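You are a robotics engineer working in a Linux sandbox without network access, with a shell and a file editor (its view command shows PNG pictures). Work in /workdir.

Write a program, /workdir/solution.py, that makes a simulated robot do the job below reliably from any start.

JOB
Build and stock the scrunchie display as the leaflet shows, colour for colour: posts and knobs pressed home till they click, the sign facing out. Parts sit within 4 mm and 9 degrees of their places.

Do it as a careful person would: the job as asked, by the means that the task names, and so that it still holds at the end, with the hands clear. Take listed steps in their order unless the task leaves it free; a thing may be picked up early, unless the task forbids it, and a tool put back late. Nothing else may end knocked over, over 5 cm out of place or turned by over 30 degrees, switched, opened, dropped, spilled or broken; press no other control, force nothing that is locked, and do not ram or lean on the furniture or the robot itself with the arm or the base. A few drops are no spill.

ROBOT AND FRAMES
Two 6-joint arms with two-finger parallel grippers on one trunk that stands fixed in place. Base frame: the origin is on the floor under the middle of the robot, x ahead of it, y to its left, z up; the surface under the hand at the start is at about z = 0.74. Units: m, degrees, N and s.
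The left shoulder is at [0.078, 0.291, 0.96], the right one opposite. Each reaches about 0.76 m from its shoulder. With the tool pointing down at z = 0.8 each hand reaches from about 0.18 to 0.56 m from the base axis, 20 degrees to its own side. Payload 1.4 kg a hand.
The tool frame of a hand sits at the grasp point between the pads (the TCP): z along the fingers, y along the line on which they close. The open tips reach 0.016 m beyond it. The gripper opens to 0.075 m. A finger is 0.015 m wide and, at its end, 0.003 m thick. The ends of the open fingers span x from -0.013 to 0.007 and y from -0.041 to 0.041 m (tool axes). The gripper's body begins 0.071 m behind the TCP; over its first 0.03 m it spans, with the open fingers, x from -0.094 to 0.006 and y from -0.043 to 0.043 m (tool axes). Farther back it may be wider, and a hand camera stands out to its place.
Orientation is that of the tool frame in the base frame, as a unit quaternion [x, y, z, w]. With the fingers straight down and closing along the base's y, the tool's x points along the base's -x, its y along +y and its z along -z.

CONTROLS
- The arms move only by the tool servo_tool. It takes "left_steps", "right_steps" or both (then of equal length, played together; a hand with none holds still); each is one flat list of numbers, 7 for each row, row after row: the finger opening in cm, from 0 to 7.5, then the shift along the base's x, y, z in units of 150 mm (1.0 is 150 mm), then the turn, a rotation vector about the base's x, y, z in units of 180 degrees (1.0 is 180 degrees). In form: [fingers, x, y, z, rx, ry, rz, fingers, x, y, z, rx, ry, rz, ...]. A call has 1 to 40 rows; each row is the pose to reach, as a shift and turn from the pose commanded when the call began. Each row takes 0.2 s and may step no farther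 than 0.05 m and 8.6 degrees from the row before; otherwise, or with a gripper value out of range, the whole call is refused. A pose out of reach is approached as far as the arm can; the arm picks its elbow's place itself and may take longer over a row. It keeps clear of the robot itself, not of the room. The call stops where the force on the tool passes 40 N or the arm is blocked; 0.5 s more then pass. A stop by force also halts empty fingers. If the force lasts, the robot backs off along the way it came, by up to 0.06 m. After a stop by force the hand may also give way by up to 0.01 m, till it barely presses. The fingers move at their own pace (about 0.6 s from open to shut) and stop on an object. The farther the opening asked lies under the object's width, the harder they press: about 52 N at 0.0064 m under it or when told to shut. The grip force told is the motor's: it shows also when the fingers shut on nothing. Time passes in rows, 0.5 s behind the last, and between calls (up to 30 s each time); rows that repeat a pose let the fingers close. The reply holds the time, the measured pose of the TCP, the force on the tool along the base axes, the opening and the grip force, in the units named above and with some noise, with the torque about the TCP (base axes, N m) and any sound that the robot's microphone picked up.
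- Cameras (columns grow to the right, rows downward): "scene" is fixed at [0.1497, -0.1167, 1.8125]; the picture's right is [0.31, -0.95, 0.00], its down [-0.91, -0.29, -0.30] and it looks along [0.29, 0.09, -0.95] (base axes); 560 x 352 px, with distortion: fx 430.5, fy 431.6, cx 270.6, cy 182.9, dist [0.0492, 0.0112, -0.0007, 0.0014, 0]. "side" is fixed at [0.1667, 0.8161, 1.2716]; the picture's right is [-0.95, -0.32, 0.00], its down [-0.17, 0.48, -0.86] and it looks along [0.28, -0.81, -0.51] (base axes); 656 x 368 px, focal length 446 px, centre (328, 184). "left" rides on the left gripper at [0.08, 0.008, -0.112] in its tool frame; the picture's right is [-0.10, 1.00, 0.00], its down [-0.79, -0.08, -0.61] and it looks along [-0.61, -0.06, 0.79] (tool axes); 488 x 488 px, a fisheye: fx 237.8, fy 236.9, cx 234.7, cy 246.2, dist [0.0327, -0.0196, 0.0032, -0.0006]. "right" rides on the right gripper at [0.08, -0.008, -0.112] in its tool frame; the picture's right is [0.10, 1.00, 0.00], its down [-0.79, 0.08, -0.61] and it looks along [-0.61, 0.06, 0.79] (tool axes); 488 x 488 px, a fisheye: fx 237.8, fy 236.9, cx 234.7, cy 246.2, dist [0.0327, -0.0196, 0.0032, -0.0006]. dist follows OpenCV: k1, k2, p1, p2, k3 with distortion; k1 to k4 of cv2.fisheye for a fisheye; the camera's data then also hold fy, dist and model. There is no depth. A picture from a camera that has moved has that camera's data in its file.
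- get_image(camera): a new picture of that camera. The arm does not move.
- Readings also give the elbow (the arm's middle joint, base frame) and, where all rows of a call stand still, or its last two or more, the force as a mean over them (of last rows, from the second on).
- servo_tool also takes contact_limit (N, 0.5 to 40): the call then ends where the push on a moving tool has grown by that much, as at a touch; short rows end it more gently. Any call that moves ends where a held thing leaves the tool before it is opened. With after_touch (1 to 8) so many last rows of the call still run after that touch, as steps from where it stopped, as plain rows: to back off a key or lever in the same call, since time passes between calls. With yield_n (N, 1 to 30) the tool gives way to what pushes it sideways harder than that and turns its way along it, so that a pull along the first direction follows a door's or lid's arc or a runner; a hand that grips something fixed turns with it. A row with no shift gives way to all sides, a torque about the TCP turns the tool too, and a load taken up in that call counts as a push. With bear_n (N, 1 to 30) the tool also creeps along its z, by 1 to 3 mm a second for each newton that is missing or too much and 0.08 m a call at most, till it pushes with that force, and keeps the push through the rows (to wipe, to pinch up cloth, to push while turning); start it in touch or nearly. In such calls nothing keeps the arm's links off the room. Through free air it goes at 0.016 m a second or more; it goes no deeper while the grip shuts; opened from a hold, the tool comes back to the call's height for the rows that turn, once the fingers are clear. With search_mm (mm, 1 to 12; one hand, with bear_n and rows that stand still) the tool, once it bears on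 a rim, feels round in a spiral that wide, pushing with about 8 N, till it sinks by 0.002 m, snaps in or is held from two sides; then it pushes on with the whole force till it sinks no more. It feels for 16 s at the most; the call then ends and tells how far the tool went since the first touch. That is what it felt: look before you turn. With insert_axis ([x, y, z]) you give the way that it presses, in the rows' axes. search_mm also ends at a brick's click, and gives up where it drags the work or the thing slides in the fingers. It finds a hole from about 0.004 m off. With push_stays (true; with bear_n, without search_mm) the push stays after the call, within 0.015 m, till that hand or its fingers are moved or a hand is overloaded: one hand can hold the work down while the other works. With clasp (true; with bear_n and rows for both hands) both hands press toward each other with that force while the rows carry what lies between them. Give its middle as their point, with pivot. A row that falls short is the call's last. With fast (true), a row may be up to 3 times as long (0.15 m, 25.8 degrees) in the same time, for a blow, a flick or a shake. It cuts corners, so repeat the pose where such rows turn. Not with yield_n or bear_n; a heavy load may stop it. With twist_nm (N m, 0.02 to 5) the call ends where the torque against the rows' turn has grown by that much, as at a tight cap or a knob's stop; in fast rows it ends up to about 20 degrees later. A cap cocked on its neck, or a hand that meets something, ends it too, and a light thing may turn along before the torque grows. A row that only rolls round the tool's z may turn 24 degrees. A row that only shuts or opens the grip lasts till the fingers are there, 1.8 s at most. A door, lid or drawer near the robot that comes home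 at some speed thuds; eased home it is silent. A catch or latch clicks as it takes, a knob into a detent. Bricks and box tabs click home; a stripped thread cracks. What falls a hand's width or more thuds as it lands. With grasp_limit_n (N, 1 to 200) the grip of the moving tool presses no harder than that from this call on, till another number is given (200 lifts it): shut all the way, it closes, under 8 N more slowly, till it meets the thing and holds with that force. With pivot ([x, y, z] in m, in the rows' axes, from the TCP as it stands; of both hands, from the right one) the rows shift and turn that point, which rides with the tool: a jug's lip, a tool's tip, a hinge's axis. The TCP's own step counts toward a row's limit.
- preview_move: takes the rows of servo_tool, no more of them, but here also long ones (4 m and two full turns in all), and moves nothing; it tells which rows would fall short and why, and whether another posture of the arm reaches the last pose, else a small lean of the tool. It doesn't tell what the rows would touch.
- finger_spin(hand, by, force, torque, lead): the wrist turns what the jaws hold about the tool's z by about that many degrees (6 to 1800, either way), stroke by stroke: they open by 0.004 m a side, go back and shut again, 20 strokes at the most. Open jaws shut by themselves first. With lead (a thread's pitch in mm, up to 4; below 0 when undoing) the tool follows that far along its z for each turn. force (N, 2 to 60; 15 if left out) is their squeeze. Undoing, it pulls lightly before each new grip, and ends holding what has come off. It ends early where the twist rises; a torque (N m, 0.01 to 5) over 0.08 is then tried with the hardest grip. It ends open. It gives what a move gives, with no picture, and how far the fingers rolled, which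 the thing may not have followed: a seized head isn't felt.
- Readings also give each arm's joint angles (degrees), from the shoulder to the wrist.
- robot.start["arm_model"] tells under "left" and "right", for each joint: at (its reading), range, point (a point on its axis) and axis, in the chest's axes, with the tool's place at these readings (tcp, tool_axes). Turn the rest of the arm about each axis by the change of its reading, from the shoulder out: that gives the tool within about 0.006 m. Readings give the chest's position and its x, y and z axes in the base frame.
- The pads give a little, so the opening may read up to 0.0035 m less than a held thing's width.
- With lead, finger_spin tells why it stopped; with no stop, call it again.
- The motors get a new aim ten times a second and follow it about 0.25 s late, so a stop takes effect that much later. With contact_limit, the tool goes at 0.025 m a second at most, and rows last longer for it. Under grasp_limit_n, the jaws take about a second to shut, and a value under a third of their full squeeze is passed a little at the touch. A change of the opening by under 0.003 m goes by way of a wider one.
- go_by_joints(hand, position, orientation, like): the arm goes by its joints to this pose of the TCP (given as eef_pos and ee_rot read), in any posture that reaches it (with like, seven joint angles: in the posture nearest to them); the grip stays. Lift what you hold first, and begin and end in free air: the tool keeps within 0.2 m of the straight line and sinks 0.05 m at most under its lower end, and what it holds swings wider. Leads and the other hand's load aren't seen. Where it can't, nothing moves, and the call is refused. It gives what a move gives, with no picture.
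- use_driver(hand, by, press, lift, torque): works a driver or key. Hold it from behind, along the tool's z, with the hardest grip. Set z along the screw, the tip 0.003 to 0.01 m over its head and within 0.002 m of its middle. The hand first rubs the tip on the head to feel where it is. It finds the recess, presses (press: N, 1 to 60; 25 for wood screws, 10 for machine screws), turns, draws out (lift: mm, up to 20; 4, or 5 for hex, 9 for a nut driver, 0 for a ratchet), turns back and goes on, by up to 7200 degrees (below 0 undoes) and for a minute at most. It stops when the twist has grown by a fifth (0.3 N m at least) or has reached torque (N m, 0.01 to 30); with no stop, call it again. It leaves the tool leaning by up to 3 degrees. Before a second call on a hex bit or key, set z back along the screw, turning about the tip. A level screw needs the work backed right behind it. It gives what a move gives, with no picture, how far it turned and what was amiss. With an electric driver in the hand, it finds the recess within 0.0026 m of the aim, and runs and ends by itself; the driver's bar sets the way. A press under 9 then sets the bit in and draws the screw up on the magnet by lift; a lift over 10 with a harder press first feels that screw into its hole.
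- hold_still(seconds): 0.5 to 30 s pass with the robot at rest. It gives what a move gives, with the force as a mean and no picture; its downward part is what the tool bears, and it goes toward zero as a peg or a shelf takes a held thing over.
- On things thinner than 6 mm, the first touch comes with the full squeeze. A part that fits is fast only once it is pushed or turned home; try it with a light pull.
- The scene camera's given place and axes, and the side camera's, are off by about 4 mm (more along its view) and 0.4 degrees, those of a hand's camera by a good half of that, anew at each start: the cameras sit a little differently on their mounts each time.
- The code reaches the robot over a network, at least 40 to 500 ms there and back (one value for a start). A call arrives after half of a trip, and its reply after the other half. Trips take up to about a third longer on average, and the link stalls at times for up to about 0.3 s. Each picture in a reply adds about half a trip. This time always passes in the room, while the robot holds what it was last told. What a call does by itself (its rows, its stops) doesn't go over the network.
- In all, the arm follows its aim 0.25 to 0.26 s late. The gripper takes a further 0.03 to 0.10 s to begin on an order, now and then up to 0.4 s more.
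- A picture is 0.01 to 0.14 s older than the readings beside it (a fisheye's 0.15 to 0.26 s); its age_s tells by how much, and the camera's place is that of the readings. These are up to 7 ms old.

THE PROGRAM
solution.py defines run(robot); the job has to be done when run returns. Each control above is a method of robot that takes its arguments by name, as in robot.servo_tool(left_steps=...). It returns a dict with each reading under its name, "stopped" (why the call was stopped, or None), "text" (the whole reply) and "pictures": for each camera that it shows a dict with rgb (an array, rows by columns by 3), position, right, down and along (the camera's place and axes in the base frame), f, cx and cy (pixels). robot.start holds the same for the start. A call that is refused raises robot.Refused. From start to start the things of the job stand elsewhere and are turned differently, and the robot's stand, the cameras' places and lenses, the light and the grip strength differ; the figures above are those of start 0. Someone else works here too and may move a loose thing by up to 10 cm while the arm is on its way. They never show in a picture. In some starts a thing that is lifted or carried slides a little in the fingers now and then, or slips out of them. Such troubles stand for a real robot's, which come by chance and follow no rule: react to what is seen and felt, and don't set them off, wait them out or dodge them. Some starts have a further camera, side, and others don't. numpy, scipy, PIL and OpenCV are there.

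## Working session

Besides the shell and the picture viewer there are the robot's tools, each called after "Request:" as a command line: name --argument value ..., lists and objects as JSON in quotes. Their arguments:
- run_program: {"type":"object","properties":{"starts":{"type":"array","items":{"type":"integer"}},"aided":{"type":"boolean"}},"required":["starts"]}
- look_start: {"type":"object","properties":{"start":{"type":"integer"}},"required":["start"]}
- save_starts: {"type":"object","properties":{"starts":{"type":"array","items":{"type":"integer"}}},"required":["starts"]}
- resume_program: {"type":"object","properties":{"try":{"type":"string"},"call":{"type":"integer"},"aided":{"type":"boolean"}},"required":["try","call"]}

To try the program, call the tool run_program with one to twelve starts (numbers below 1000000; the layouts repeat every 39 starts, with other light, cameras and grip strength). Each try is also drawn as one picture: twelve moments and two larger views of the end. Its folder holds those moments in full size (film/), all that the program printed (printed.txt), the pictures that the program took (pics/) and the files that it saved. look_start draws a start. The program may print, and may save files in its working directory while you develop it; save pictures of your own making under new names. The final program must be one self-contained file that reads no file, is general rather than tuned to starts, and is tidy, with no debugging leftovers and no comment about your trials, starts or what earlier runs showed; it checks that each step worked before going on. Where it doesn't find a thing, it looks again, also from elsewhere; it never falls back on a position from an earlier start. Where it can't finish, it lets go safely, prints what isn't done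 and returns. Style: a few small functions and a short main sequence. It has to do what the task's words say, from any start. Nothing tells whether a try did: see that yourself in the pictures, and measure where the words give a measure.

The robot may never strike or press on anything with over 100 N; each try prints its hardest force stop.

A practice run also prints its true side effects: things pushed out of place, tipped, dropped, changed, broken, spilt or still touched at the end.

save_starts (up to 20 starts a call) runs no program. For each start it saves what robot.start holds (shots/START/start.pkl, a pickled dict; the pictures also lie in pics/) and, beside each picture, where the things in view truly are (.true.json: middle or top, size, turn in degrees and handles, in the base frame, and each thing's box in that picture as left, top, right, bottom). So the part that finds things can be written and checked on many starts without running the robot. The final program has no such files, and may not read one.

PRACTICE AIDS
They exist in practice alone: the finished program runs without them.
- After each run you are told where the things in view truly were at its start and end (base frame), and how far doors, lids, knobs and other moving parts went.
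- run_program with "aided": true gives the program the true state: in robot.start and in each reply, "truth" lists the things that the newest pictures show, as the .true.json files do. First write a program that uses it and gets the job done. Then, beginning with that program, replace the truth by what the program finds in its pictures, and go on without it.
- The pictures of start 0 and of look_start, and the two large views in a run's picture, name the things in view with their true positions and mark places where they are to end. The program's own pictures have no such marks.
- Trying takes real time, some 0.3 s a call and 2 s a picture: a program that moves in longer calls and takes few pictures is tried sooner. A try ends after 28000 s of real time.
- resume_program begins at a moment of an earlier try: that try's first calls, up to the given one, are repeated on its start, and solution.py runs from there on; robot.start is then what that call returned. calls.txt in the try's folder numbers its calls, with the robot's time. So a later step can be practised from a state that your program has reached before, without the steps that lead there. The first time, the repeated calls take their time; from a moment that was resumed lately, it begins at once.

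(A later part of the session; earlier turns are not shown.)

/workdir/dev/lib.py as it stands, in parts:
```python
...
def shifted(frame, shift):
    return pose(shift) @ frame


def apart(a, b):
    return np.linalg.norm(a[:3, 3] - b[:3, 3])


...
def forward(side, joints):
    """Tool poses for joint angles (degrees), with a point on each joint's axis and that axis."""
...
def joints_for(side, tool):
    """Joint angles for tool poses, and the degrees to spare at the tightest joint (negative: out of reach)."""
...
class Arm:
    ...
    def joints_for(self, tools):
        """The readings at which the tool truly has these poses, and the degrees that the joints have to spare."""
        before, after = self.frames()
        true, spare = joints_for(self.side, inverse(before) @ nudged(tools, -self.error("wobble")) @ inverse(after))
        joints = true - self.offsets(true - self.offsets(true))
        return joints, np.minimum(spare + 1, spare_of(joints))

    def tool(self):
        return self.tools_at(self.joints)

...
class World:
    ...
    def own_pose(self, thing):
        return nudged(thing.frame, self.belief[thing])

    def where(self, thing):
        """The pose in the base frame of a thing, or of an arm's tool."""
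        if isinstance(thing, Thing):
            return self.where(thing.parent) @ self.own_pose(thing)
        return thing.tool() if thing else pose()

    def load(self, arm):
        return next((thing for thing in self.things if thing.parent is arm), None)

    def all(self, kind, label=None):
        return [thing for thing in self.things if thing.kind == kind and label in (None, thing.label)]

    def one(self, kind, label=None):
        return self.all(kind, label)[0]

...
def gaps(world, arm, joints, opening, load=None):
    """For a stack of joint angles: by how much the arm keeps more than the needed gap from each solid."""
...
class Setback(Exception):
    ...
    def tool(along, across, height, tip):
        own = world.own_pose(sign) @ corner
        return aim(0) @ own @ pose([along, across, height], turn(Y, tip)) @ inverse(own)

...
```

```bash
cd /workdir; grep -v '   text' runs/039_start119/trace.txt | awk '$1>=464 && $1<=490' | cut -c1-260; cat src/d1_plan.py
```

```text
464     right [ 0.5 -0.  -0.1][ 0.1  0.  -0.1] mat 0.82/0.3  pli 0.69/0.6  rac 0.84/1.0 
464     right  kno 0.86/0.4 [-0.1 -0.1  0.1][-0.  0. -0.] 
464     right  kno 0.86/0.4 [-0.2 -0.1  0.2][-0.  0. -0.] 
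465 come_down [-0.1 -0.9  3.3] rot [-0.   0.2 -0.2] pass 0
467     right [-0.4  0.7  0.1][0.1 0.  0. ] mat 0.82/0.4  pli 0.69/0.6  rac 0.85/1.0 
467     right  kno 0.86/0.4 [-0.1 -0.1  0.1][-0.  0. -0.] 
467     right  kno 0.86/0.4 [-0.2 -0.1  0.1][-0.  0. -0.] 
468 come_down [-2.1 -1.7  3.6] rot [-0.4  0.2  0.1] pass 0
469 feel_forward [ 0.1 -0.3 -8.1] rot [ 0.7 -0.6  0.1] pass 0
470   servo right {'contact_limit': 17} stopped the commanded pose now lies on the  heard snap w 0.0255 F [1.4, 1.7, -1.8] []
470 bear_down [-0.3  0.8 -9.8] rot [ 1.3 -1.5  0.5] pass 0
474     right [0.  0.3 0.2][0.  0.1 0.1] mat 0.83/0.4  pli 0.67/0.6  rac 0.84/1.0 
474     right  kno 0.72/1.0 [-0.3 -0.  -0.1][-0.  0.  0.] 
474 plan_move knob None at [ 0.287 -0.073  0.763] cost 4.1 right tilt 30 direct
477     right [-0.8  0.1  0.4][-0. -0.  0.] mat 0.87/0.3  pli 0.61/0.3  rac 0.81/0.3 
477     right  kno 0.84/1.0 [-0.8  0.5 -0.2][0. 0. 0.] 
477 sightings ['knob 0.94 0.285,-0.073']
480     right [-0.8 -0.4  0.1][ 0.  -0.  -0.1] mat 0.86/0.2  pli 0.59/0.3  rac 0.81/0.3 
480     right  kno 0.83/1.0 [-0.3  0.3 -0.1][0. 0. 0.] 
481   servo right {} stopped adings are from after the stop); th heard None w 0.0485 F [0.0, -0.2, 0.5] []
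483   servo right {'grasp_limit_n': 200} stopped  heard None w 0.0255 F [-1.5, -1.5, 5.6] []
486     right [-0.6  0.   0.2][ 0.  -0.1  0.1] mat 0.86/0.3  pli 0.62/0.2  rac 0.81/0.3 
486     right  kno 0.84/0.4 [-0.5 -0.1 -0.5][-0.  0. -0.] 
486     right  kno 0.85/0.4 [-0.4  0.  -0.7][ 0.  0. -0.] 
489     right [ 1.1 -0.7 -0.3][ 0.1  0.  -0.1] mat 0.77/0.3  pli 0.68/0.3  rac 0.84/0.6 
489     right  kno 0.86/0.4 [-0.  -0.1  0.1][-0.  0. -0.] 
489     right  kno 0.86/0.4 [-0.1 -0.2  0.2][-0.  0. -0.] 
490 come_down [-1.9 -0.3  1.8] rot [-0.2  0.4  0.1] pass 0


# ---------------------------------------------------------------- room to move

def finger_balls():
    """Balls (x, y, z, radius) that fill one finger; y counts from its pad."""
    level, far, thick = np.array([[-0.062, -0.09, 0.027], [-0.048, -0.07, 0.02], [-0.03, -0.046, 0.013],
                                  [-0.014, -0.03, 0.0064], [0, -0.018, 0.004], [0.016, -0.005, 0.003]]).T
    balls = [(-0.003, 0.0015, 0.0145, 0.0015)]
    for z in (0.0108, 0.005, -0.001, -0.008, -0.017, -0.028, -0.042, -0.06):
        r, back = np.interp(z, level, thick) / 2, np.interp(z, level, far)
        count = 1 + int(np.ceil((0.007 - back - 2 * r) / max(1.6 * r, 0.009)))
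        balls += [(x, r, z, r) for x in np.linspace(0.007 - r, back + r, count)]
    return np.array(balls)


FINGER_BALLS = finger_balls()
BODY_BALLS = np.array([(x, y, -0.083, 0.013) for x in np.linspace(-0.083, -0.005, 6) for y in np.linspace(-0.032, 0.032, 5)]
                      + [(-0.044, 0, -0.125, 0.05), (-0.044, 0, -0.166, 0.05), (-0.09, 0, -0.166, 0.045),
                         (0.02, 0, -0.125, 0.02), (0.05, 0, -0.128, 0.02), (0.088, 0, -0.123, 0.024)])
LINE_OF_SIGHT = np.linspace([0.08, 0, -0.112], [0.04, 0, 0.04], 12)
LEAFLET_HALF = np.array([0.03, 0.215, 0.16])
LEAFLET_ON_MAT = pose([0.085, 0, 0.006], turn(Y, 30)) @ pose(LEAFLET_HALF * [1, 0, 1])
RACK_ON_MAT = pose([0.025, 0.039, 0.016], turn(Z, -90))
RACK_SEATS, SIGN_BY_RACK = (-0.06, 0, 0.06), pose([0.165, 0, 0.016])


def solids(world):
    """All that is in the way, each with the gap that the hand must keep from it."""
    mat = world.where(world.one("mat"))
    found = [(pose([0, 0, TABLE_Z - 0.1]), [2, 2, 0.1], False, 0), (mat @ LEAFLET_ON_MAT, LEAFLET_HALF, False, 0.012)]
    return found + [(*thing.solid(world.where(thing)),
                     0 if thing.kind in ("mat", "plinth") or thing.fitted and thing.kind == "ring" else 0.003)
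                    for thing in world.things if not thing.held]


def distance_to(points, frame, half, is_round):
    local = abs(place(inverse(frame), points))
    if is_round:
        local[..., 0], local[..., 1] = np.hypot(local[..., 0], local[..., 1]), 0
    return np.linalg.norm(np.maximum(local - half, 0), axis=-1)


def load_balls(world, thing):
    """Balls that stand for a held thing, in the tool's frame."""
    frame, half, is_round = thing.solid(world.own_pose(thing))
    r = half.min()
    grid = np.stack(np.meshgrid(*[np.linspace(r - h, h - r, int(np.ceil((h - r) / 0.006)) + 1) for h in half]), -1)
    grid = grid[np.hypot(grid[..., 0], grid[..., 1]) <= (half[0] - r + 1e-4 if is_round else 1)]
    return np.c_[place(frame, grid), np.full(len(grid), r)]


def gaps(world, arm, joints, opening, load=None):
    """For a stack of joint angles: by how much the arm keeps more than the needed gap from each solid."""
    finger = FINGER_BALLS + [0, opening / 2, 0, 0]
    balls = np.vstack([finger, finger * [1, -1, 1, 1], BODY_BALLS] + ([load_balls(world, load)] if load else []))
    tools, (read, links, _) = arm.tools_at(joints), forward(arm.side, joints)
    forearm = np.stack([links[:, 3] + share * (links[:, 2] - links[:, 3]) for share in (0, 0.2, 0.4, 0.6)], 1)
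    points, radii = np.hstack([place(tools, balls[:, :3]), forearm]), np.r_[balls[:, 3], [0.045] * 4]
    room = [(distance_to(points, *shape) - radii).min(1) - gap for *shape, gap in solids(world)]
    hand, sight = np.hstack([place(tools, balls[:, :3]), place(read, balls[:, :3])]), place(tools, LINE_OF_SIGHT)
    room += [(distance_to(hand, *STAND) - np.tile(balls[:, 3], 2)).min(1) - 0.004,
             np.maximum(distance_to(sight, *STAND).min(1) - 0.008, -0.0005)]
    return np.stack(room, 1)


def stroke_cost(world, arm, tools, rise, opening):
    """How awkward it is to come straight down to each of these tool poses from rise above (inf: impossible)."""
    heights = np.linspace(0, rise, 2 + int(rise / 0.03))
    joints, spare = arm.joints_for(pose(heights[:, None, None] * Z) @ tools.reshape(-1, 4, 4))
    spare = spare.min(0)
    cost, able = np.full(len(spare), np.inf), spare > 0.5
    if able.any():
        room, spare = np.min([gaps(world, arm, level[able], opening) for level in joints], 0), spare[able]
        cost[able] = (3 * np.sum(np.maximum(1 - room / 0.015, 0) ** 2, 1) + 3 * np.maximum(1 - spare / 15, 0) ** 2
                      + np.sum(((joints[0, able, 4:] - [90, 0]) / [40, 165]) ** 2, 1) + 10 * np.maximum(3 - spare, 0)
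                      + np.where(room.min(1) > -0.003, 10000 * np.maximum(-room.min(1), 0), np.inf))
    return cost.reshape(tools.shape[:-2])


# ---------------------------------------------------------------- choosing a grasp

PAD = np.array([-0.001, 0, 0.008])
SPINS = pose(rotation=turn(Z, np.arange(0, 360, 10)))
OPENING = {"ring": 0.073, "knob": 0.048, "post": 0.04, "sign": 0.03}
WIDTH = {"ring": 0.053, "knob": 0.026, "post": 0.0145, "sign": 0.0045}
SQUEEZE = {"ring": 8, "knob": 200, "post": 200, "sign": 10}
NOSE = {"post": TENON, "ring": RING_HALF, "knob": KNOB_HALF, "sign": SIGN_HALF[2]}
HOVER, SIGN_TIP = 0.05, 7
# The tips at which a fallen knob rests, and by how much it is turned back from each: onto its side, or so nearly
# upright that it falls the rest of the way. Its pose is counted as if that turn stood it up.
TURN_BACK = {98: 80, 135: 40, 180: 82}


def tip_of(thing, frame):
    """By how many degrees a fallen knob is to be turned back; 0 for anything else."""
    return np.degrees(np.arccos(frame[2, 2])) if thing.kind == "knob" and frame[2, 2] < 0.85 else 0


def grasps(thing):
    """Ways to hold a part: poses of the tool in the part's frame, and how awkward each is."""
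    if thing.kind == "sign":
        ways = [(pose([x, 0, 0.013], tool_rotation(side, tilt)), abs(x) * 20 + ((tilt - 25) / 50) ** 2)
                for x, side, tilt in product((-0.028, -0.016, -0.005, 0.005, 0.016, 0.028), (0, 180), range(-30, 61, 10))]
    elif thing.kind == "post":
        ways = [(pose(height * Z, tool_rotation(0, tilt)) @ pose([0.004, 0, 0.008]), ((tilt - 35) / 30) ** 2 + 30 * height)
                for height, tilt in product((0.03, 0.04, 0.055, 0.07), (5, 20, 35, 45))
                if height < POST_LENGTH[thing.label] - TENON - PEG]
    else:
        tilts = (-15, 0, 15, 30, 42) + (-85, -70, -55, -40, -30, 55, 70, 85) * (thing.kind == "knob")
        ways = [(pose(rotation=tool_rotation(0, tilt)), min(((tilt - 15) / 22) ** 2, 3)) for tilt in tilts]
    return np.array([way @ pose(-PAD) for way, _ in ways]), np.array([cost for _, cost in ways])


def pick_turns(thing, start):
    """How the hand may be turned against a grasp when taking a part at start, and how awkward each turn is. The round
    parts allow any spin, a lying knob may be taken a little askew, and the sign lets itself be tipped in its holder."""
    if thing.kind == "sign":
        in_holder = thing.parent and start[2, 3] > MAT_Z + SIGN_HALF[2] + 0.001
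        angles, top = np.arange(-25, 26, 5) if in_holder else np.zeros(1), pose(SIGN_HALF * Z)
        return top @ pose(rotation=turn(X, angles)) @ inverse(top), (angles / 7) ** 2
    angles = np.arange(-36, 37, 12) if tip_of(thing, start) else np.zeros(1)
    turns = pose(rotation=turn(start[2, :3], angles))[:, None] @ SPINS
    return turns.reshape(-1, 4, 4), np.repeat((angles / 10) ** 2, len(SPINS))


def pick_costs(world, thing, start):
    """The cost of taking a part at start, for each arm, turn and hold. What has just been tried in vain costs more."""
    (holds, awkward), (turns, strain) = grasps(thing), pick_turns(thing, start)
    picks = start @ turns[:, None] @ holds
    slanting = 8 * abs(picks[..., 2, 1]) * (thing.kind != "sign")
    stale = sum(3 * ramp(np.linalg.norm((picks - tool) * [1, 1, 1, 25], axis=(2, 3)), 0.9, 0.3) for tool in world.grasps_tried)
    return np.array([stroke_cost(world, arm, picks, HOVER, OPENING[thing.kind]) + 0.7 * parked(arm)
                     for arm in world.arms.values()]) + strain[:, None] + awkward + slanting + stale


def low_corner(holds):
    """The sign goes into its slot with the lower corner first that is nearer to the fingers.
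    For each hold: a frame at that corner, whose x points off the sign's end."""
    ends = np.sign(place(holds, [PAD])[..., 0, 0])
    return pose(rotation=turn(Z, 90 - 90 * ends)) @ pose(SIGN_HALF * [1, 0, -1])


def put_options(world, arm, thing, goal, rise, holds):
    """Tool poses (option, hold) from which a part gets to its goal, and their costs.
    A ring on a post may be let go a little above its seat, where the hand has no room to follow it."""
    turns = SPINS[:1] if thing.kind == "sign" else SPINS
    early = (0, 0.01, 0.02) if thing.kind == "ring" and rise > 0.04 else (0,)
    tools = [shifted(goal, height * Z) @ turns[:, None] @ holds for height in early]
    costs = [stroke_cost(world, arm, level, rise - height, WIDTH[thing.kind] + 0.01) + 250 * height
             for level, height in zip(tools, early)]
    if thing.kind == "sign" and rise > 0.03:
        corner = low_corner(holds)
        tipped = goal @ corner @ pose(0.003 * Z, turn(Y, SIGN_TIP)) @ inverse(corner) @ holds
        costs = np.maximum(costs[0], stroke_cost(world, arm, tipped, 0.012, WIDTH["sign"]))
    return np.vstack(tools), np.vstack(costs)


def put_costs(world, thing, goal, rise):
    """The cost of lowering a part by rise to its goal, for each arm and hold."""
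    holds = grasps(thing)[0]
    return np.array([put_options(world, arm, thing, goal, rise, holds)[1].min(0, keepdims=True) for arm in world.arms.values()])


def free_spots(world, thing, near):
    """Places on the mat where a part could be set down, the roomiest and nearest first."""
    mat, radius = world.where(world.one("mat")), thing.solid(pose())[1][0]
    grid = lattice(np.arange(-0.245, 0.04, 0.02), np.arange(-0.31, 0.32, 0.02), [MAT_HALF[2] + NOSE[thing.kind]])
    spots, chosen = place(mat, grid).reshape(-1, 3), []
    room = np.min([distance_to(spots, *shape) for *shape, _ in solids(world)[1:] if shape[1] is not MAT_HALF], 0) - radius
    for k in np.argsort(np.linalg.norm(spots - near, axis=1) - 4 * np.minimum(room, 0.045)):
        if room[k] > 0.015 and all(np.linalg.norm(spots[k] - other) > 0.07 for other in chosen):
            chosen.append(spots[k])
    return chosen[:10]


def ways_to_rest(thing, frame):
    """The rotations in which a part that has this pose could be set down without being turned over."""
    if thing.kind == "sign" or tip_of(thing, frame):
        return turn(Z, np.arange(0, 360, 30)) @ turn(Y, tip_of(thing, frame))
    return [np.eye(3)]


Move = namedtuple("Move", "cost thing arm turn hold goal")


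def cheapest_move(world, thing, goal, costs):
    arm, spin, hold = np.unravel_index(costs.argmin(), costs.shape)
    return Move(costs.min(), thing, list(world.arms.values())[arm], pick_turns(thing, world.where(thing))[0][spin],
                grasps(thing)[0][hold], goal)


def plan_move(world, parts, goal, rise):
    """The best move that takes one of these parts to the goal or, where that is awkward, to a stop on the way there."""
    putting = put_costs(world, parts[0], goal, rise)
    picking = {part: pick_costs(world, part, world.where(part)) for part in parts}
    moves = [cheapest_move(world, part, goal, picking[part] + putting) for part in parts]
    for part in [part for part in parts if part.kind != "post"]:
        for spot in free_spots(world, part, goal[:3, 3] * [0, 1, 1] + 0.35 * X):
            if min(move.cost for move in moves) < max(16, picking[part].min() + 11) or picking[part].min() == np.inf:
                break
            for stop in (pose(spot, rotation) for rotation in ways_to_rest(part, world.where(part))):
                costs = picking[part] + put_costs(world, part, stop, 0.025) + 4
                if np.isfinite(costs.min()):
                    moves.append(cheapest_move(world, part, stop, costs + np.min(pick_costs(world, part, stop) + putting)))
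    return min(moves, key=lambda move: move.cost)


def parking(arm):
    return pose([0.2, 0.5 * arm.side, 0.98], tool_rotation(45 * arm.side, 10))


def parked(arm):
    return apart(arm.tool(), parking(arm)) < 0.06
```

```bash
cd /workdir; cat src/e2_watch.py; ls runs/039_start119/ov | sed -n '/47[0-9]\|48[0-9]/p'
```

```text
# ---------------------------------------------------------------- keeping track of the things

NEAR_HALF = dict(centre=(0.43, 0), half=(0.31, 0.68))


def resting_pose(world, kind, point):
    """How a loose part lies at this place: on the mat, on the table or, for a ring, leaning on the mat's edge."""
    mat = world.where(world.one("mat"))
    aside = place(inverse(mat), point)[1]
    beyond = abs(aside) - MAT_HALF[1]
    if kind == "knob":
        return pose([*point[:2], (MAT_Z if beyond < 0.003 else TABLE_Z) + KNOB_HALF])
    lean = np.interp(beyond, [-0.005, 0.004, 0.012, 0.022, 0.03], [0, 29, 22, 16, 0])
    height = np.interp(beyond, [0, 0.022, 0.03], [MAT_Z, TABLE_Z + 0.005, TABLE_Z]) + RING_HALF
    return pose([*point[:2], height], mat[:3, :3] @ turn(X, -np.sign(aside) * lean))


def loose_parts(world):
    return [thing for thing in world.things if thing.kind in ("ring", "knob") and not thing.parent]


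def still_needed(world, kind, label):
    return sum(step[:2] == (kind, label) for step in steps()) - sum(part.fitted for part in world.all(kind, label))


def sightings(world, view):
    """The rings and knobs in a view that are of a sort still needed and no piece of something else, the surest first."""
    taken = [(*thing.solid(world.where(thing)), 0.01) for thing in world.things
             if thing.kind in ("rack", "holder", "clutter", "plinth") or thing.kind == "sign" and not thing.held]
    found = []
    for sure, point, kind, label in sorted(find_rings(view) + find_knobs(view), key=lambda seen: -seen[0]):
        if still_needed(world, kind, label) and all(distance_to(point, *shape) > gap for *shape, gap in taken):
            taken.append((pose(point), HALF_SIZES[kind], True, HALF_SIZES["knob"][0] - 0.005))
            found.append((sure, point, kind, label))
    return found


def notice(world, name, picture, certain=None, **region):
    """Brings the list of loose rings and knobs up to date with what a picture shows; one may be certain to be there."""
    view, known = PlanView(world, name, picture, MAT_Z + 0.009, **region), loose_parts(world)
    for sure, point, kind, label in sightings(world, view):
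        sight = point - world.camera(name, picture)[:3, 3]
        point = point + sight / sight[2] * (resting_pose(world, kind, point)[2, 3] - point[2])
        same = [thing for thing in known if thing.kind == kind and np.linalg.norm((world.where(thing)[:3, 3] - point)[:2]) < 0.025]
        thing = same[0] if same else world.add(kind, pose(point), spread(0), label)
        if same:
            known.remove(thing)
        off = np.linalg.norm((world.where(thing)[:3, 3] - point)[:2])
        if not same or sure > thing.sure / 2 and off > (0.006 if thing is certain and kind == "ring" else 0.012):
            world.put(thing, resting_pose(world, kind, point), spread(0.004, 0.001))
            thing.maybe_lying = kind == "knob"
        if sure > thing.sure:
            thing.sure, thing.label = sure, label
    for thing in known:
        middle = world.where(thing)[:3, 3]
        in_view = view.at(view.shows * view.on_table, middle + spokes(12) * (thing.half[0] + 0.014)).min() > 0.99
        gone = in_view and view.at(view.bare, middle + spokes(12) * thing.half[0] * 0.65).mean() > 0.5
        if thing is not certain and (gone or not still_needed(world, thing.kind, thing.label)):
            world.remove(thing)


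def picture_from(world, name):
    world.call("hold_still", seconds=0.5)
    return world.call("get_image", camera=name)["pictures"][name]


def look(world, arm, *things):
    """Takes a picture with the hand's camera and refines the estimates of the arm and of these things."""
    picture = picture_from(world, arm.name)
    world.belief.restart((arm.name, "wobble"), spread(0.0008, 0.0008, 0.2, 0.2))
    world.match(arm.name, picture, [None, *world.all("mat"), *world.all("plinth"), *world.all("rack")])
    if things:
        world.match(arm.name, picture, things)
    return picture


def look_from(world, arm, tool, *things):
    make_room(world, arm)
    travel(world, arm, tool)
    if arm.grip < WIDEST:
        set_grip(world, arm, WIDEST)
    return look(world, arm, *things)


def overview(world):
    for arm in world.arms.values():
        park(world, arm)
    return picture_from(world, "scene")


def views(world):
    """Pictures of the table: from above first and then, while more are asked for, from each hand."""
    yield "scene", overview(world)
    for arm in world.arms.values():
        for x, y in ((0.3, 0.05), (0.5, 0.1), (0.55, 0.38), (0.3, 0.35)):
            yield arm.name, look_from(world, arm, vantage(world, arm, np.array([x, y * arm.side, MAT_Z]), 0.93))
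        park(world, arm)


def find_fixtures(world):
    """Finds the mat, the plinth, the rack and what stands beside the mat."""
    for thing in list(world.things):
        world.remove(thing)
    mat = world.add("mat", pose([0.6, 0, MAT_Z - MAT_HALF[2]]), spread(0))
    for name, picture in views(world):
        mat_fit, frame = find_mat(PlanView(world, name, picture, MAT_Z, **NEAR_HALF))
        if mat_fit > 0.7:
            world.put(mat, shifted(frame, -MAT_HALF * Z), spread(0.01, 0, 1.5))
            plinth_fit, frame = find_plinth(PlanView(world, name, picture, PLINTH_Z, **NEAR_HALF))
            if plinth_fit > 0.4:
                break
    else:
        raise Setback("the mat and the plinth are not to be seen")
    world.match(name, picture, [mat, world.add("plinth", shifted(frame, -PLINTH_HALF * Z), spread(0.01, 0, 3))])
    rack = world.add("rack", world.where(mat) @ RACK_ON_MAT, spread(0.005, 0, 1))
    world.add("sign", SIGN_BY_RACK, spread(0.001, 0.0005, 0.5, 0.5), parent=rack)
    world.add("holder", shifted(SIGN_BY_RACK, (SIGN_SUNK - SIGN_HALF - HOLDER_HALF) * Z), spread(0), parent=rack)
    for frame, half in find_clutter(PlanView(world, name, picture, TABLE_Z + 0.01)):
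        world.add("clutter", frame, spread(0), half=half)
    notice(world, name, picture)


def survey(world):
    """Looks over the table from above for things that have been moved."""
    picture, plinth = overview(world), world.one("plinth")
    fit, frame = find_plinth(PlanView(world, "scene", picture, PLINTH_Z, **NEAR_HALF))
    frame, known = shifted(frame, -PLINTH_HALF * Z), world.where(plinth)
    if fit > 0.4 and apart(frame, known) > 0.015:
        world.put(plinth, frame @ pose(rotation=turn(Z, 180 * (frame[:3, 0] @ known[:3, 0] < 0))), spread(0.01, 0, 3))
        world.match("scene", picture, [plinth])
        world.belief.loosen(plinth, spread(0.002, 0, 1))
    notice(world, "scene", picture)


def viewpoints(world, arm, point, heights, swing=0):
    """Tool poses at these heights from which the hand's camera has a point in the middle of its picture, and how
    awkward each is. The wish is to be swung aside by swing from the direction in which the arm reaches for it."""
    heading = np.degrees(np.arctan2(*(point - arm_base(arm.side))[1::-1]))
    heights, swings, tilts = lattice(heights, range(-150, 151, 10), range(0, 41, 10)).reshape(-1, 3).T
    rotations = tool_rotation(heading + swings, tilts)
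    sight = rotations @ unit(np.array([-0.3, 0, 1]))
    tools = pose(point - sight * ((point[2] - heights) / sight[:, 2])[:, None], rotations)
    joints, spare = arm.joints_for(tools)
    room = gaps(world, arm, joints, WIDEST).min(1)
    cramped = np.maximum(12 - spare, 0) + 1000 * np.maximum(0.035 - room, 0) + 100 * ((spare < 4) | (room < 0.012))
    return tools, cramped + 25 * behind_stand(point - RING_R * X, tools @ arm.mount) + abs(swings - swing) / 6 + tilts / 15


def vantage(world, arm, point, height, swing=0):
    tools, awkward = viewpoints(world, arm, point, height + np.array([0, 0.04, 0.08]), swing)
    return tools[np.argmin(awkward + 100 * tools[:, 2, 3])]


def face_view(world, arm, sign):
    """A tool pose from which the hand's camera sees as much as it can of one of the sign's faces."""
    frame = world.where(sign)
    tools, awkward = viewpoints(world, arm, frame[:3, 3], (0.84, 0.87, 0.9, 0.93, 0.96))
    eyes = (tools @ arm.mount)[:, :3, 3]
    rays = np.linspace(place(frame, lattice((-1, -0.5, 0.5, 1), [0], (0, 1)).reshape(-1, 1, 3) * SIGN_HALF), eyes, 30)[2:]
    free = np.all([distance_to(rays, *shape) > 0 for *shape, _ in solids(world)], (0, 1))
    sight = eyes - frame[:3, 3]
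    shown = free.mean(0) * np.minimum(abs(unit(sight) @ frame[:3, 1]), 0.6)
    return tools[np.argmin(awkward - 100 * shown + 40 * np.linalg.norm(sight, axis=1))]


def find_hole(picture, camera, centre):
    """How much darker than the base round it a fallen knob's hole shows at best, and the knob's yaw and tip for that."""
    yaws, tips = lattice(np.arange(0, 360, 5), np.arange(80, 181, 8)).reshape(-1, 2).T
    frames = pose(centre, turn(Z, yaws) @ turn(Y, tips))
    base = np.vstack([spokes(12) * 0.002, spokes(12) * 0.0068]) - KNOB_HALF * Z
    light = sample(tints_of(picture), project(picture, camera, place(frames, base)))[..., 2]
    depth = np.sort(light[:, 12:], 1)[:, :3].mean(1) - light[:, :12].mean(1)
    depth *= frames[:, :3, 2] @ unit(centre - camera[:3, 3]) > 0.35
    return depth.max(), yaws[depth.argmax()], tips[depth.argmax()]


def look_round(world, knob):
    """Looks at a knob from all sides: if its hole shows, it has fallen over."""
    arm, finds = world.arms["left" if world.where(knob)[1, 3] > 0 else "right"], []
    for swing in (-110, -40, 40, 110):
        world.belief.loosen(knob, spread(0.003, 0.0005))
        picture = look_from(world, arm, vantage(world, arm, world.where(knob)[:3, 3], 0.81, swing), knob)
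        finds.append(find_hole(picture, arm.camera(), world.where(knob)[:3, 3]))
    (depth, yaw, tip), knob.maybe_lying = max(finds), False
    if depth > 0.48:
        back = TURN_BACK[min(TURN_BACK, key=lambda rest: abs(rest - tip))]
        world.put(knob, pose(world.where(knob)[:3, 3], turn(Z, yaw) @ turn(Y, back)), spread(0.001, 0.001))


def tell_posts(world, arm, picture):
    """For each seat of the rack and each length of post: how far up the seat's post has the colour of its foot."""
    rack, camera, heights = world.where(world.one("rack")), arm.camera(), np.arange(0.005, 0.09, 0.001)
    across = unit(np.cross(Z, place(inverse(rack), camera[:3, 3])))
    shafts = lattice(RACK_SEATS, [0], heights + RACK_HALF[2])[:, :, None] + np.outer([-0.0055, 0, 0.0055], across)
    pixels = project(picture, camera, place(rack, shafts)).reshape(len(RACK_SEATS), -1, 2)
    tints = sample(tints_of(picture), pixels).reshape(shafts.shape)
    shows = sample(world.hidden(arm.name, picture), pixels, 1).reshape(shafts.shape[:-1]) == 0
    foot = np.median(tints[:, heights < 0.04], 1, keepdims=True)
    wood = np.mean((ramp(np.linalg.norm((tints - foot) / [0.1, 0.04, 0.3], axis=-1), 2, 1) - 0.5) * shows, -1)
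    return np.stack([wood[:, heights < length - TENON - PEG].sum(1) for length in POST_LENGTH.values()], 1)


def get_bearings(world):
    """Each hand looks at the mat, the plinth and the rack, to learn where it truly is and which post stands where."""
    mat, plinth, rack = (world.where(world.one(kind)) for kind in ("mat", "plinth", "rack"))
    votes = 0
    for arm in world.arms.values():
        for point, height, swing in ((place(mat, [-0.13, 0.17 * arm.side, 0]), 0.96, 0), (plinth[:3, 3], 0.94, 30 * arm.side),
                                     (plinth[:3, 3], 0.92, -30 * arm.side), (rack[:3, 3] + 0.07 * Z, 0.93, 25 * arm.side)):
            picture = look_from(world, arm, vantage(world, arm, point, height, swing))
        votes = votes + tell_posts(world, arm, picture)
        park(world, arm)
    order = max(permutations(range(3)), key=lambda order: votes[range(3), order].sum())
    for x, k in zip(RACK_SEATS, order):
        world.add("post", pose([x, 0, RACK_HALF[2]]), spread(0.001, 0.0005, 0, 0.5), list(POST_LENGTH)[k], world.one("rack"))
    survey(world)
474_right.jpg
477_right.jpg
480_right.jpg
486_right.jpg
489_right.jpg
```

```bash
cd /workdir; cat dev/pics.py | head -30; grep -n "^48[0-3]" runs/039_start119/trace.txt | cut -c1-900; ls runs/039_start119/pics | head -3; grep -n "force\|stop" runs/039_start119/printed.txt | head
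```

```text
# python pics.py RUN:calls [x y size]  raw pictures of a run
import sys; sys.path.insert(0,'/workdir/dev')
from geo import *
ims=[]; box=[int(a) for a in sys.argv[1:] if ':' not in a]
for a in sys.argv[1:]:
    if ':' not in a: continue
    r,cs=a.split(':')
    for c in cs.split(','):
        f=glob.glob(f'/workdir/runs/{r}*/pics/{int(c):03d}_*.png')[0]; im=cv2.imread(f)[:,:,::-1]
        if box: x,y,n=box; im=im[y:y+n,x:x+n]
        im=cv2.resize(im,(400,400),interpolation=cv2.INTER_CUBIC)
        cv2.putText(im,c,(5,20),0,0.7,(255,255,0),2); ims.append(im)
save('a',grid(ims,min(4,len(ims))))
390:480     right [-0.8 -0.4  0.1][ 0.  -0.  -0.1] mat 0.86/0.2  pli 0.59/0.3  rac 0.81/0.3 
391:480     right  kno 0.83/1.0 [-0.3  0.3 -0.1][0. 0. 0.] 
392:481   servo right {} stopped adings are from after the stop); th heard None w 0.0485 F [0.0, -0.2, 0.5] []
393:482    text ['stops so far: 1, the hardest at 40 N']
394:483   servo right {'grasp_limit_n': 200} stopped  heard None w 0.0255 F [-1.5, -1.5, 5.6] []
395:483    text ['stops so far: 1, the hardest at 40 N']
000_left.json
000_left.png
000_right.json
```

```bash
cd /workdir; python - <<'E'
import cv2,numpy as np
ims=[cv2.imread(f'runs/039_start119/ov/{n}_right.jpg') for n in (477,480,486)]
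print(ims[0].shape)
cv2.imwrite('tmp/a.png',np.hstack([cv2.resize(i,(620,620)) for i in ims]))
E
```

```text
(976, 976, 3)
```

View /workdir/tmp/a.png

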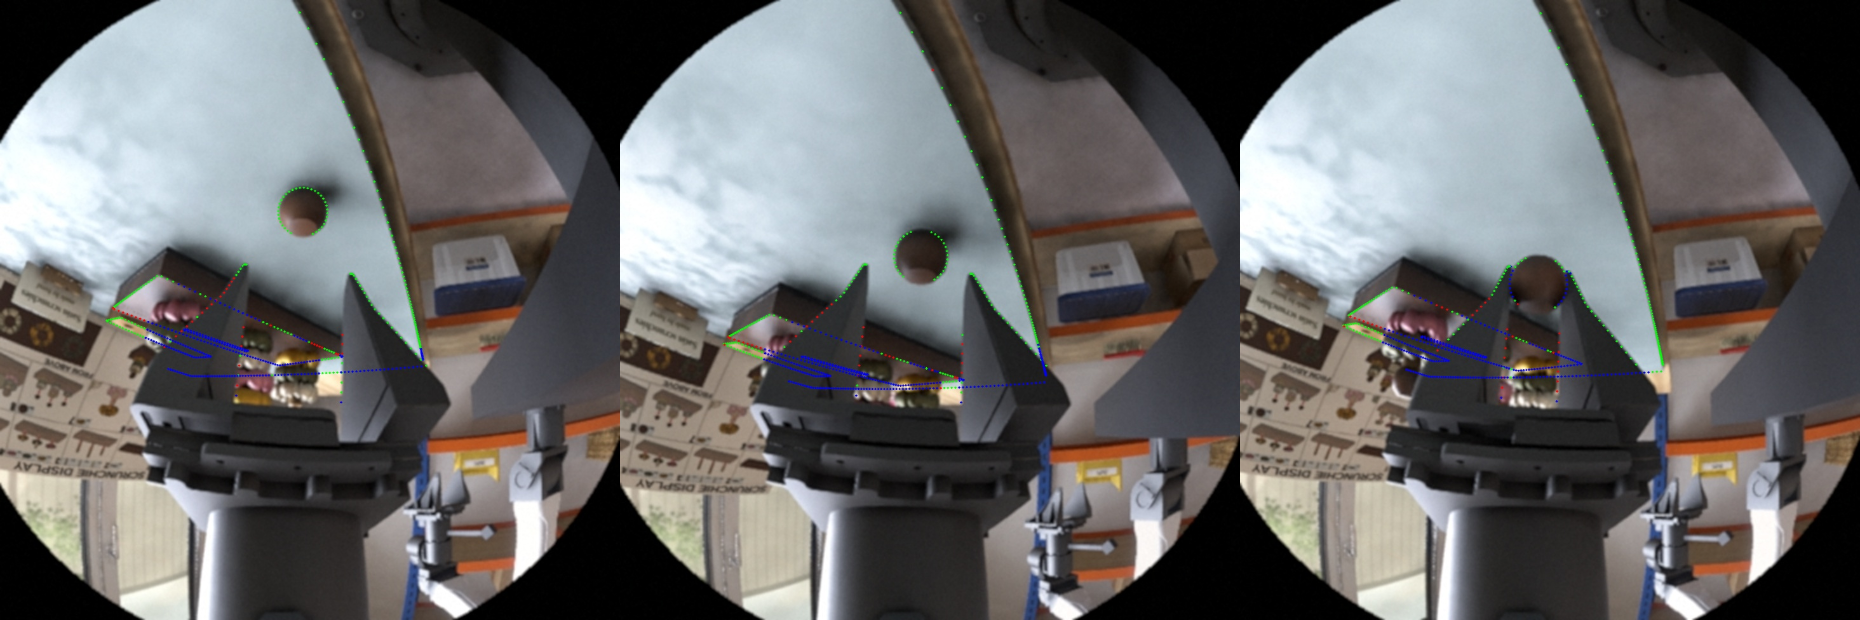

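```bash
cd /workdir/dev; export OMP_NUM_THREADS=1 OPENBLAS_NUM_THREADS=1; cat > t80.py <<'E'
import pickle,glob,numpy as np
from lib import *
np.set_printoptions(precision=4,suppress=True,linewidth=200)
w,name,pic,T=pickle.load(open('../runs/039_start119/snap/480_right.pkl','rb'))
arm=w.arms['right']; t=arm.tool(); print(t, arm.joints)
k=min(w.all('knob'),key=lambda k:apart(w.where(k),t)); print(w.where(k)[:3,3])
names=['table','leaflet']+[x.kind+str(x.label or '') for x in w.things if not x.held]+['stand','sight']
for h in (0,-0.01,-0.022):
    g=gaps(w,arm,arm.joints_for(shifted(t,h*Z)[None])[0],0.048)[0]
    print(h,[(n,round(v*1000,1)) for n,v in zip(names,g) if v<0.03])
print(w.where(w.one('plinth')))
print(forward(arm.side,arm.joints)[1])
w,name,pic,T=pickle.load(open('../runs/039_start119/snap/486_right.pkl','rb'))
arm=w.arms['right']; print(arm.tool()); k=w.load(arm); print(w.own_pose(k))
E
python t80.py; grep -rn "stop" ../runs/039_start119/calls.txt | head -20; head -c 1500 ../runs/039_start119/printed.txt
```

```text
[[-0.4385 -0.8624  0.2531  0.2843]
 [-0.748   0.5063  0.4291 -0.077 ]
 [-0.4982 -0.0012 -0.867   0.7882]
 [ 0.      0.      0.      1.    ]] [ 41.1778  14.8399 140.1025  -3.0601  80.0091 -18.7296]
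[ 0.2863 -0.0723  0.7628]
0 [('mat', np.float64(22.5)), ('knob', np.float64(7.2)), ('stand', np.float64(22.6))]
-0.01 [('table', np.float64(24.5)), ('mat', np.float64(12.5)), ('knob', np.float64(6.8)), ('stand', np.float64(22.6))]
-0.022 [('table', np.float64(12.5)), ('mat', np.float64(0.5)), ('knob', np.float64(6.8)), ('stand', np.float64(22.6))]
[[-0.2369 -0.9715  0.      0.4214]
 [ 0.9715 -0.2369  0.      0.0616]
 [ 0.      0.      1.      0.766 ]
 [ 0.      0.      0.      1.    ]]
[[ 0.06   -0.3     0.96  ]
 [ 0.0751 -0.2868  0.96  ]
 [ 0.1259 -0.2423  1.2152]
 [ 0.245  -0.1382  1.0186]
 [ 0.2712 -0.1152  0.9533]
 [ 0.2712 -0.1152  0.9533]]
[[-0.4248 -0.8675  0.2588  0.2857]
 [-0.7482  0.4973  0.4391 -0.075 ]
 [-0.5096 -0.0071 -0.8604  0.8053]
 [ 0.      0.      0.      1.    ]]
[[-0.8606 -0.005  -0.5092  0.0008]
 [-0.0015  1.     -0.0072  0.    ]
 [ 0.5092 -0.0054 -0.8606  0.0082]
 [ 0.      0.      0.      1.    ]]
calls 565 real 1825
```

```bash
cd /workdir; for r in 039_start119 039_start153; do echo $r; grep -E "come_down|feel_forward|bear_down|plan_move|heard (snap|pop)|PRINT" runs/$r/trace.txt | awk '$1<200' | cut -c1-130 | awk '/come_down/{last=$0;next} {if(last){print last; last=""} print}' ; done
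```

```text
039_start119
 34 plan_move post short at [0.562 0.071 0.772] cost 2.7 left tilt 45 direct
 55 come_down [-2.7  2.1  4.1] rot [ 0.   0.1 -0. ] pass 0
 56 feel_forward [ 3.4 -4.2  0.1] rot [-1.7 -1.8  0.3] pass 0
 60 come_down [-2.2  2.8  5.4] rot [-0.   0.2  0.1] pass 1
 61 feel_forward [ 3.7 -2.1  0.4] rot [-1.2 -1.8  0. ] pass 1
 66 come_down [-2.   1.1  5.6] rot [-0.2 -0.4 -0.1] pass 2
 67 feel_forward [-2.5 -1.1 -2.3] rot [-0.7 -0.7  0.3] pass 2
 68   servo left {'contact_limit': 17} stopped the commanded pose now lies on the  heard snap w 0.0141 F [1.6, -1.4, -1.9] []
 68 bear_down [ -1.5  -1.1 -16.7] rot [-1.1 -1.   0.3] pass 2
 72 plan_move post tall at [0.562 0.011 0.772] cost 1.7 left tilt 35 direct
 94 come_down [-1.9  1.7  4.9] rot [ 0.1 -0.  -0.3] pass 0
 95 feel_forward [ 2.7 -1.8 -0.1] rot [-1.2 -1.4  0.1] pass 0
 99 come_down [-1.3  3.2  4.6] rot [0.1 0.  0. ] pass 1
100 feel_forward [ 3.6 -1.1  0.1] rot [-1.2 -1.6 -0.1] pass 1
104 come_down [-2.9  1.6  4.6] rot [ 0.1 -0.1 -0.3] pass 2
105 feel_forward [ 0.1 -1.3 -1.1] rot [-1.2 -1.2 -0. ] pass 2
110 come_down [-4.1  3.4  4.9] rot [ 0.1  0.1 -0.1] pass 3
111 feel_forward [ 2.3 -0.2  0.2] rot [-1.2 -1.9  0. ] pass 3
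116 come_down [-0.4  0.5  5.5] rot [0.  0.  0.3] pass 4
117 feel_forward [-1.4 -0.3 -7.2] rot [-0.7 -0.6 -0.2] pass 4
118   servo left {'contact_limit': 17} stopped the commanded pose now lies on the  heard snap w 0.0144 F [2.0, -0.9, -1.7] []
118 bear_down [ -1.   -1.6 -17.2] rot [-0.9 -0.9 -0.3] pass 4
122 plan_move post medium at [0.562 0.131 0.772] cost 1.7 left tilt 35 direct
142 come_down [-2.6  1.3  4.7] rot [0.2 0.  0. ] pass 0
143 feel_forward [-1.4  0.4 -7.1] rot [-0.6 -1.  -0. ] pass 0
144   servo left {'contact_limit': 17} stopped the commanded pose now lies on the  heard snap w 0.0141 F [0.5, -0.7, -0.1] []
144 bear_down [ -0.7  -0.2 -17.5] rot [-0.7 -1.1 -0.1] pass 0
148 plan_move ring pink at [0.398 0.384 0.762] cost 5.0 left tilt 15 direct
175 plan_move ring green at [0.266 0.164 0.762] cost 7.1 left tilt 30 direct
039_start153
 34 plan_move post short at [ 0.568 -0.041  0.772] cost 2.8 left tilt 45 direct
 53 come_down [-1.8  1.8  2.7] rot [ 0.1  0.  -0. ] pass 0
 54 feel_forward [-1.5  0.1 -7. ] rot [-0.8 -0.7 -0.1] pass 0
 55   servo left {'contact_limit': 17} stopped the commanded pose now lies on the  heard snap w 0.0138 F [1.6, -2.8, -0.8] []
 55 bear_down [ -1.1  -1.5 -17.6] rot [-1.2 -1.3 -0.3] pass 0
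 59 plan_move post tall at [ 0.568 -0.101  0.772] cost 1.9 left tilt 45 direct
 79 come_down [-1.5  1.5  4.9] rot [-0.  -0.  -0.2] pass 0
 80 feel_forward [ 3.3 -2.3 -0.1] rot [-1.7 -1.5 -0.1] pass 0
 84 come_down [-1.2  2.8  5.9] rot [0.1 0.3 0.1] pass 1
 85 feel_forward [ 0.2 -0.6 -0.8] rot [-1.5 -0.8 -0.4] pass 1
 90 come_down [-2.2  2.   4. ] rot [ 0.2  0.1 -0.1] pass 2
 91 feel_forward [ 2.5 -2.2  0.2] rot [-1.4 -1.8 -0.1] pass 2
 96 come_down [-2.   5.7  4.7] rot [-0.   0.   0.3] pass 3
 97 feel_forward [ 2.2 -0.2  0.4] rot [-1.7 -1.7 -0.3] pass 3
102 come_down [-0.2  0.9  5.7] rot [0.1 0.  0. ] pass 4
103 feel_forward [ 0.1  1.  -8.5] rot [-0.5 -0.4 -0. ] pass 4
104   servo left {'contact_limit': 17} stopped the commanded pose now lies on the  heard snap w 0.014 F [0.9, -1.8, -1.8] []
104 bear_down [  0.1  -0.4 -16.9] rot [-1.  -0.5 -0.2] pass 4
108 plan_move post medium at [0.568 0.02  0.772] cost 1.8 left tilt 35 direct
129 come_down [-2.5  2.5  3.8] rot [ 0.3  0.4 -0.2] pass 0
130 feel_forward [-2.9 -0.6 -9.6] rot [-0.4 -0.   0. ] pass 0
131   servo left {'contact_limit': 17} stopped the commanded pose now lies on the  heard snap w 0.0143 F [0.1, 1.2, -2.3] []
131 bear_down [ -2.9  -0.4 -16.7] rot [-0.6 -0.4 -0.1] pass 0
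135 plan_move ring pink at [0.336 0.26  0.762] cost 5.2 left tilt 15 direct
162 plan_move ring green at [ 0.29  -0.46   0.756] cost 6.4 right tilt 30 direct
194 plan_move ring gold at [0.294 0.134 0.762] cost 5.3 right tilt 15 direct
```

```bash
cd /workdir; for r in 039_start119 039_start153; do echo $r; grep -E "come_down|feel_forward|bear_down|plan_move|contact_limit|PRINT" runs/$r/trace.txt | awk '$1>400' | cut -c1-150 | awk '/come_down/{last=$0;next} {if(last){print last; last=""} print}' ; done;  grep -v '   text' runs/039_start153/trace.txt | awk '$1>=366 && $1<=400' | cut -c1-200
```

```text
039_start119
426 plan_move knob None at [ 0.44  -0.125  0.763] cost 3.5 right tilt 15 direct
444 come_down [-2.  -1.8  3.6] rot [-0.1  0.1 -0. ] pass 0
445 feel_forward [-0.3 -0.5 -8.4] rot [ 0.7 -0.9 -0.1] pass 0
446   servo right {'contact_limit': 17} stopped the commanded pose now lies on the  heard snap w 0.0252 F [-2.3, -0.6, -3.3] []
446 bear_down [  0.4  -0.2 -10.2] rot [ 1.1 -1.4 -0.1] pass 0
450 plan_move knob None at [ 0.432 -0.315  0.763] cost 4.0 right tilt 30 direct
468 come_down [-2.1 -1.7  3.6] rot [-0.4  0.2  0.1] pass 0
469 feel_forward [ 0.1 -0.3 -8.1] rot [ 0.7 -0.6  0.1] pass 0
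470   servo right {'contact_limit': 17} stopped the commanded pose now lies on the  heard snap w 0.0255 F [1.4, 1.7, -1.8] []
470 bear_down [-0.3  0.8 -9.8] rot [ 1.3 -1.5  0.5] pass 0
474 plan_move knob None at [ 0.287 -0.073  0.763] cost 4.1 right tilt 30 direct
494 come_down [-1.9 -1.9  5.7] rot [0.  0.  0.2] pass 0
495 feel_forward [-0.2 -0.1 -6. ] rot [ 1.1 -0.8 -0. ] pass 0
496   servo right {'contact_limit': 17} stopped  heard snap w 0.0255 F [-1.6, -2.5, 12.6] []
497 bear_down [ -1.6   1.6 -10.4] rot [ 1.9 -1.1  0. ] pass 0
501 plan_move sign None at [ 0.561 -0.093  0.778] cost 8.9 right tilt 30 relay
529 plan_move sign None at [ 0.293 -0.019  0.773] cost 2.8 right tilt -10 direct
039_start153
433 plan_move knob None at [ 0.533 -0.459  0.752] cost 27.8 right tilt -85 relay
470 plan_move knob None at [ 0.296 -0.311  0.764] cost 6.0 right tilt 42 direct
508 plan_move knob None at [ 0.373 -0.27   0.763] cost 3.8 right tilt 15 direct
525 come_down [-1.8 -2.1  4.8] rot [-0.4 -0.   0.1] pass 0
528 feel_forward [ 0.  -0.3 -7.8] rot [ 0.8 -0.8 -0.1] pass 0
529   servo right {'contact_limit': 17} stopped  heard snap w 0.0253 F [0.9, 1.4, 13.9] []
530 bear_down [  0.1   0.2 -10. ] rot [ 1.5 -1.5 -0.2] pass 0
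534 plan_move knob None at [ 0.494 -0.109  0.764] cost 4.0 right tilt 15 direct
555 come_down [-2.6 -1.7  2.2] rot [-0.1  0.5  0.2] pass 0
556 feel_forward [-1.1  0.1 -8.5] rot [ 0.4 -0.9 -0. ] pass 0
557   servo right {'contact_limit': 17} stopped the commanded pose now lies on the  heard snap w 0.0253 F [0.5, -0.9, -0.8] []
557 bear_down [-1.3  1.  -9.7] rot [ 1.2 -1.8 -0.3] pass 0
561 plan_move knob None at [ 0.457 -0.473  0.751] cost 4.2 right tilt 15 direct
580 come_down [-1.8 -1.9  4.2] rot [-0.4  0.1  0.1] pass 0
581 feel_forward [-0.6 -1.  -8.2] rot [ 0.5 -0.7 -0. ] pass 0
582   servo right {'contact_limit': 17} stopped the commanded pose now lies on the  heard None w 0.0253 F [-1.3, -0.4, -0.1] []
582 bear_down [-1.2  0.1 -9.3] rot [ 0.7 -0.6  0. ] pass 0
583   servo right {'contact_limit': 28} stopped the commanded pose now lies on the  heard None w 0.0253 F [0.8, 0.3, 1.2] []
583 bear_down [-1.1  0.9 -9.9] rot [ 1.1 -1.6  0.2] pass 0
587 come_down [-2.1 -2.1  3.2] rot [-0.1 -0.  -0. ] pass 0
588 feel_forward [-0.3 -1.2 -8.5] rot [ 0.9 -1.4 -0.1] pass 0
589   servo right {'contact_limit': 17} stopped the commanded pose now lies on the  heard None w 0.0253 F [-2.1, -0.7, 1.8] []
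589 bear_down [-0.9 -0.  -9.1] rot [ 1.  -1.4 -0.1] pass 0
590   servo right {'contact_limit': 28} stopped the commanded pose now lies on the  heard None w 0.0253 F [0.4, -0.4, 0.7] []
590 bear_down [-0.5  0.1 -9.9] rot [ 1.6 -2.1 -0.1] pass 0
594 come_down [-1.7 -1.7  5.8] rot [ 0.2  0.1 -0.1] pass 0
595 feel_forward [-0.2 -1.3 -6.3] rot [ 0.9 -1.1 -0.1] pass 0
596   servo right {'contact_limit': 17} stopped the commanded pose now lies on the  heard snap w 0.0253 F [-1.6, -0.8, 0.1] []
596 bear_down [ 0.2 -0.1 -9.7] rot [ 1.1 -1.2 -0.2] pass 0
600 plan_move sign None at [ 0.57  -0.204  0.778] cost 3.5 right tilt 0 direct
367     left [-0.3 -0.1 -0.3][ 0.2 -0.  -0. ] mat 0.82/0.2  pli 0.84/0.3  rac 0.00/0.0 
367     left  rin 0.78/1.0 [-0.   0.1 -0.2][0. 0. 0.] 
369   servo left {'grasp_limit_n': 8} stopped  heard None w 0.0534 F [-0.2, 2.0, 1.6] []
372     left [-0.1  0.5 -0.5][ 0.1  0.  -0.1] mat 0.81/0.2  pli 0.84/0.4  rac 0.00/0.0 
372     left  rin 0.75/0.8 [ 0.2 -0.1 -0.1][0.3 0.3 0. ] 
372     left  rin 0.80/0.8 [ 0.3  0.1 -0.4][4.8 2.1 0. ] 
375     left [-0.3  0.  -0. ][-0.  -0.  -0.1] mat 0.75/0.4  pli 0.79/0.6  rac 0.85/1.0 
375     left  rin 0.75/0.8 [ 0.2 -0.1 -0. ][-0.   0.4  0. ] 
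375     left  rin 0.81/0.8 [ 0.2 -0.  -0.1][1.6 2.4 0. ] 
378     left [ 0.5  0.5 -0. ][0.  0.  0.1] mat 0.75/0.4  pli 0.78/0.6  rac 0.85/1.0 
378     left  rin 0.83/0.8 [-0.  -0.1 -0.2][-0.4  0.1  0. ] 
378     left  rin 0.83/0.8 [ 0.1 -0.1 -0.4][-0.5  0.1  0. ] 
380   MISS arrive [ 4. -4. 14.] j [48. 33. 92. 18. 95.  2.] dj [-0.  -1.3 -0.5 -0.1  0.2 -0.1] F [-3.9, 5.3, 3.4]
381   MISS arrive [ 5. -5. 18.] j [48. 33. 92. 18. 95.  3.] dj [ 0.1 -1.7 -0.5 -0.4  0.3  0. ] F [-3.1, 3.8, 5.3]
382   MISS arrive [ 7. -6. 21.] j [48. 33. 91. 18. 95.  2.] dj [ 0.  -1.7 -1.1 -0.1  0.4 -0.1] F [-2.8, 2.0, 6.2]
384     left [ 0.5 -0.1  1.4][-0.  -0.2 -0. ] mat 0.67/0.4  pli 0.75/0.6  rac 0.86/1.0 
384     left  rin 0.54/0.3 [ 0.2 -0.1  0.3][-0.1 -0.4 -0. ] 
384     left  rin 0.72/0.5 [ 0.  -0.3  6.3][-2.7 -2.8 -0.1] 
388     left [-0.3 -0.3 -0.2][-0.  -0.  -0.1] mat 0.75/0.4  pli 0.79/0.7  rac 0.85/1.0 
388     left  rin 0.80/0.4 [-0.8 -0.8  0.2][-0.  -0.1  0. ] 
389   MISS travel [-13.  11. -30.] j [ -6.   9. 107.  40.  91.  -8.] dj [-2.  -1.2  8.3 -6.6 -1.  -1.8] F [0.3, 0.6, -0.3]
390   MISS travel [ -9.  10. -29.] j [-60.  -5. 115.  58.  89. -17.] dj [-2.8  1.6  5.2 -6.1 -0.6 -2.8] F [2.2, 0.3, -0.4]
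391   MISS travel [-10.  12. -27.] j [-60.  -5. 114.  58.  89. -18.] dj [-3.3  1.6  4.7 -6.1 -1.  -3.2] F [-0.5, 0.2, -1.1]
391 PRINT Setback: the left arm does not get there
393 sightings ['knob 0.82 0.454,-0.466', 'knob 0.78 0.492,-0.110', 'knob 0.57 0.526,-0.454']
398     right [ 0.4 -0.7  2.1][0.2 0.1 0. ] mat 0.66/0.6  pli 0.82/0.7  rac 0.81/0.9 
398     right  kno 0.00/0.0 [0. 0. 0.][0. 0. 0.] 
```

```bash
cd /workdir; grep -E "plan_move" runs/039_start153/trace.txt | awk '$1>300 && $1<440' | cut -c1-150; grep -E "^38[0-9]" runs/039_start153/trace.txt | grep text | cut -c1-500; python - <<'E'
import cv2,numpy as np
ims=[cv2.imread(f'runs/039_start153/ov/{n}_left.jpg')[250:750,230:730] for n in (378,384,388)]
cv2.imwrite('tmp/a.png',np.hstack(ims))
E
```

```text
308 plan_move ring pink at [0.422 0.29  0.758] cost 5.1 left tilt 15 direct
336 plan_move ring cream at [0.278 0.036 0.762] cost 4.4 left tilt 30 direct
361 plan_move ring gold at [ 0.284 -0.194  0.762] cost 4.4 left tilt 30 direct
433 plan_move knob None at [ 0.533 -0.459  0.752] cost 27.8 right tilt -85 relay
385    text ["left hand out of reach, approached as far as the arm can: row 1 (row 1: the arm can't take that pose from this posture; short by 0.0 m and 4.0 degrees)"]
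```

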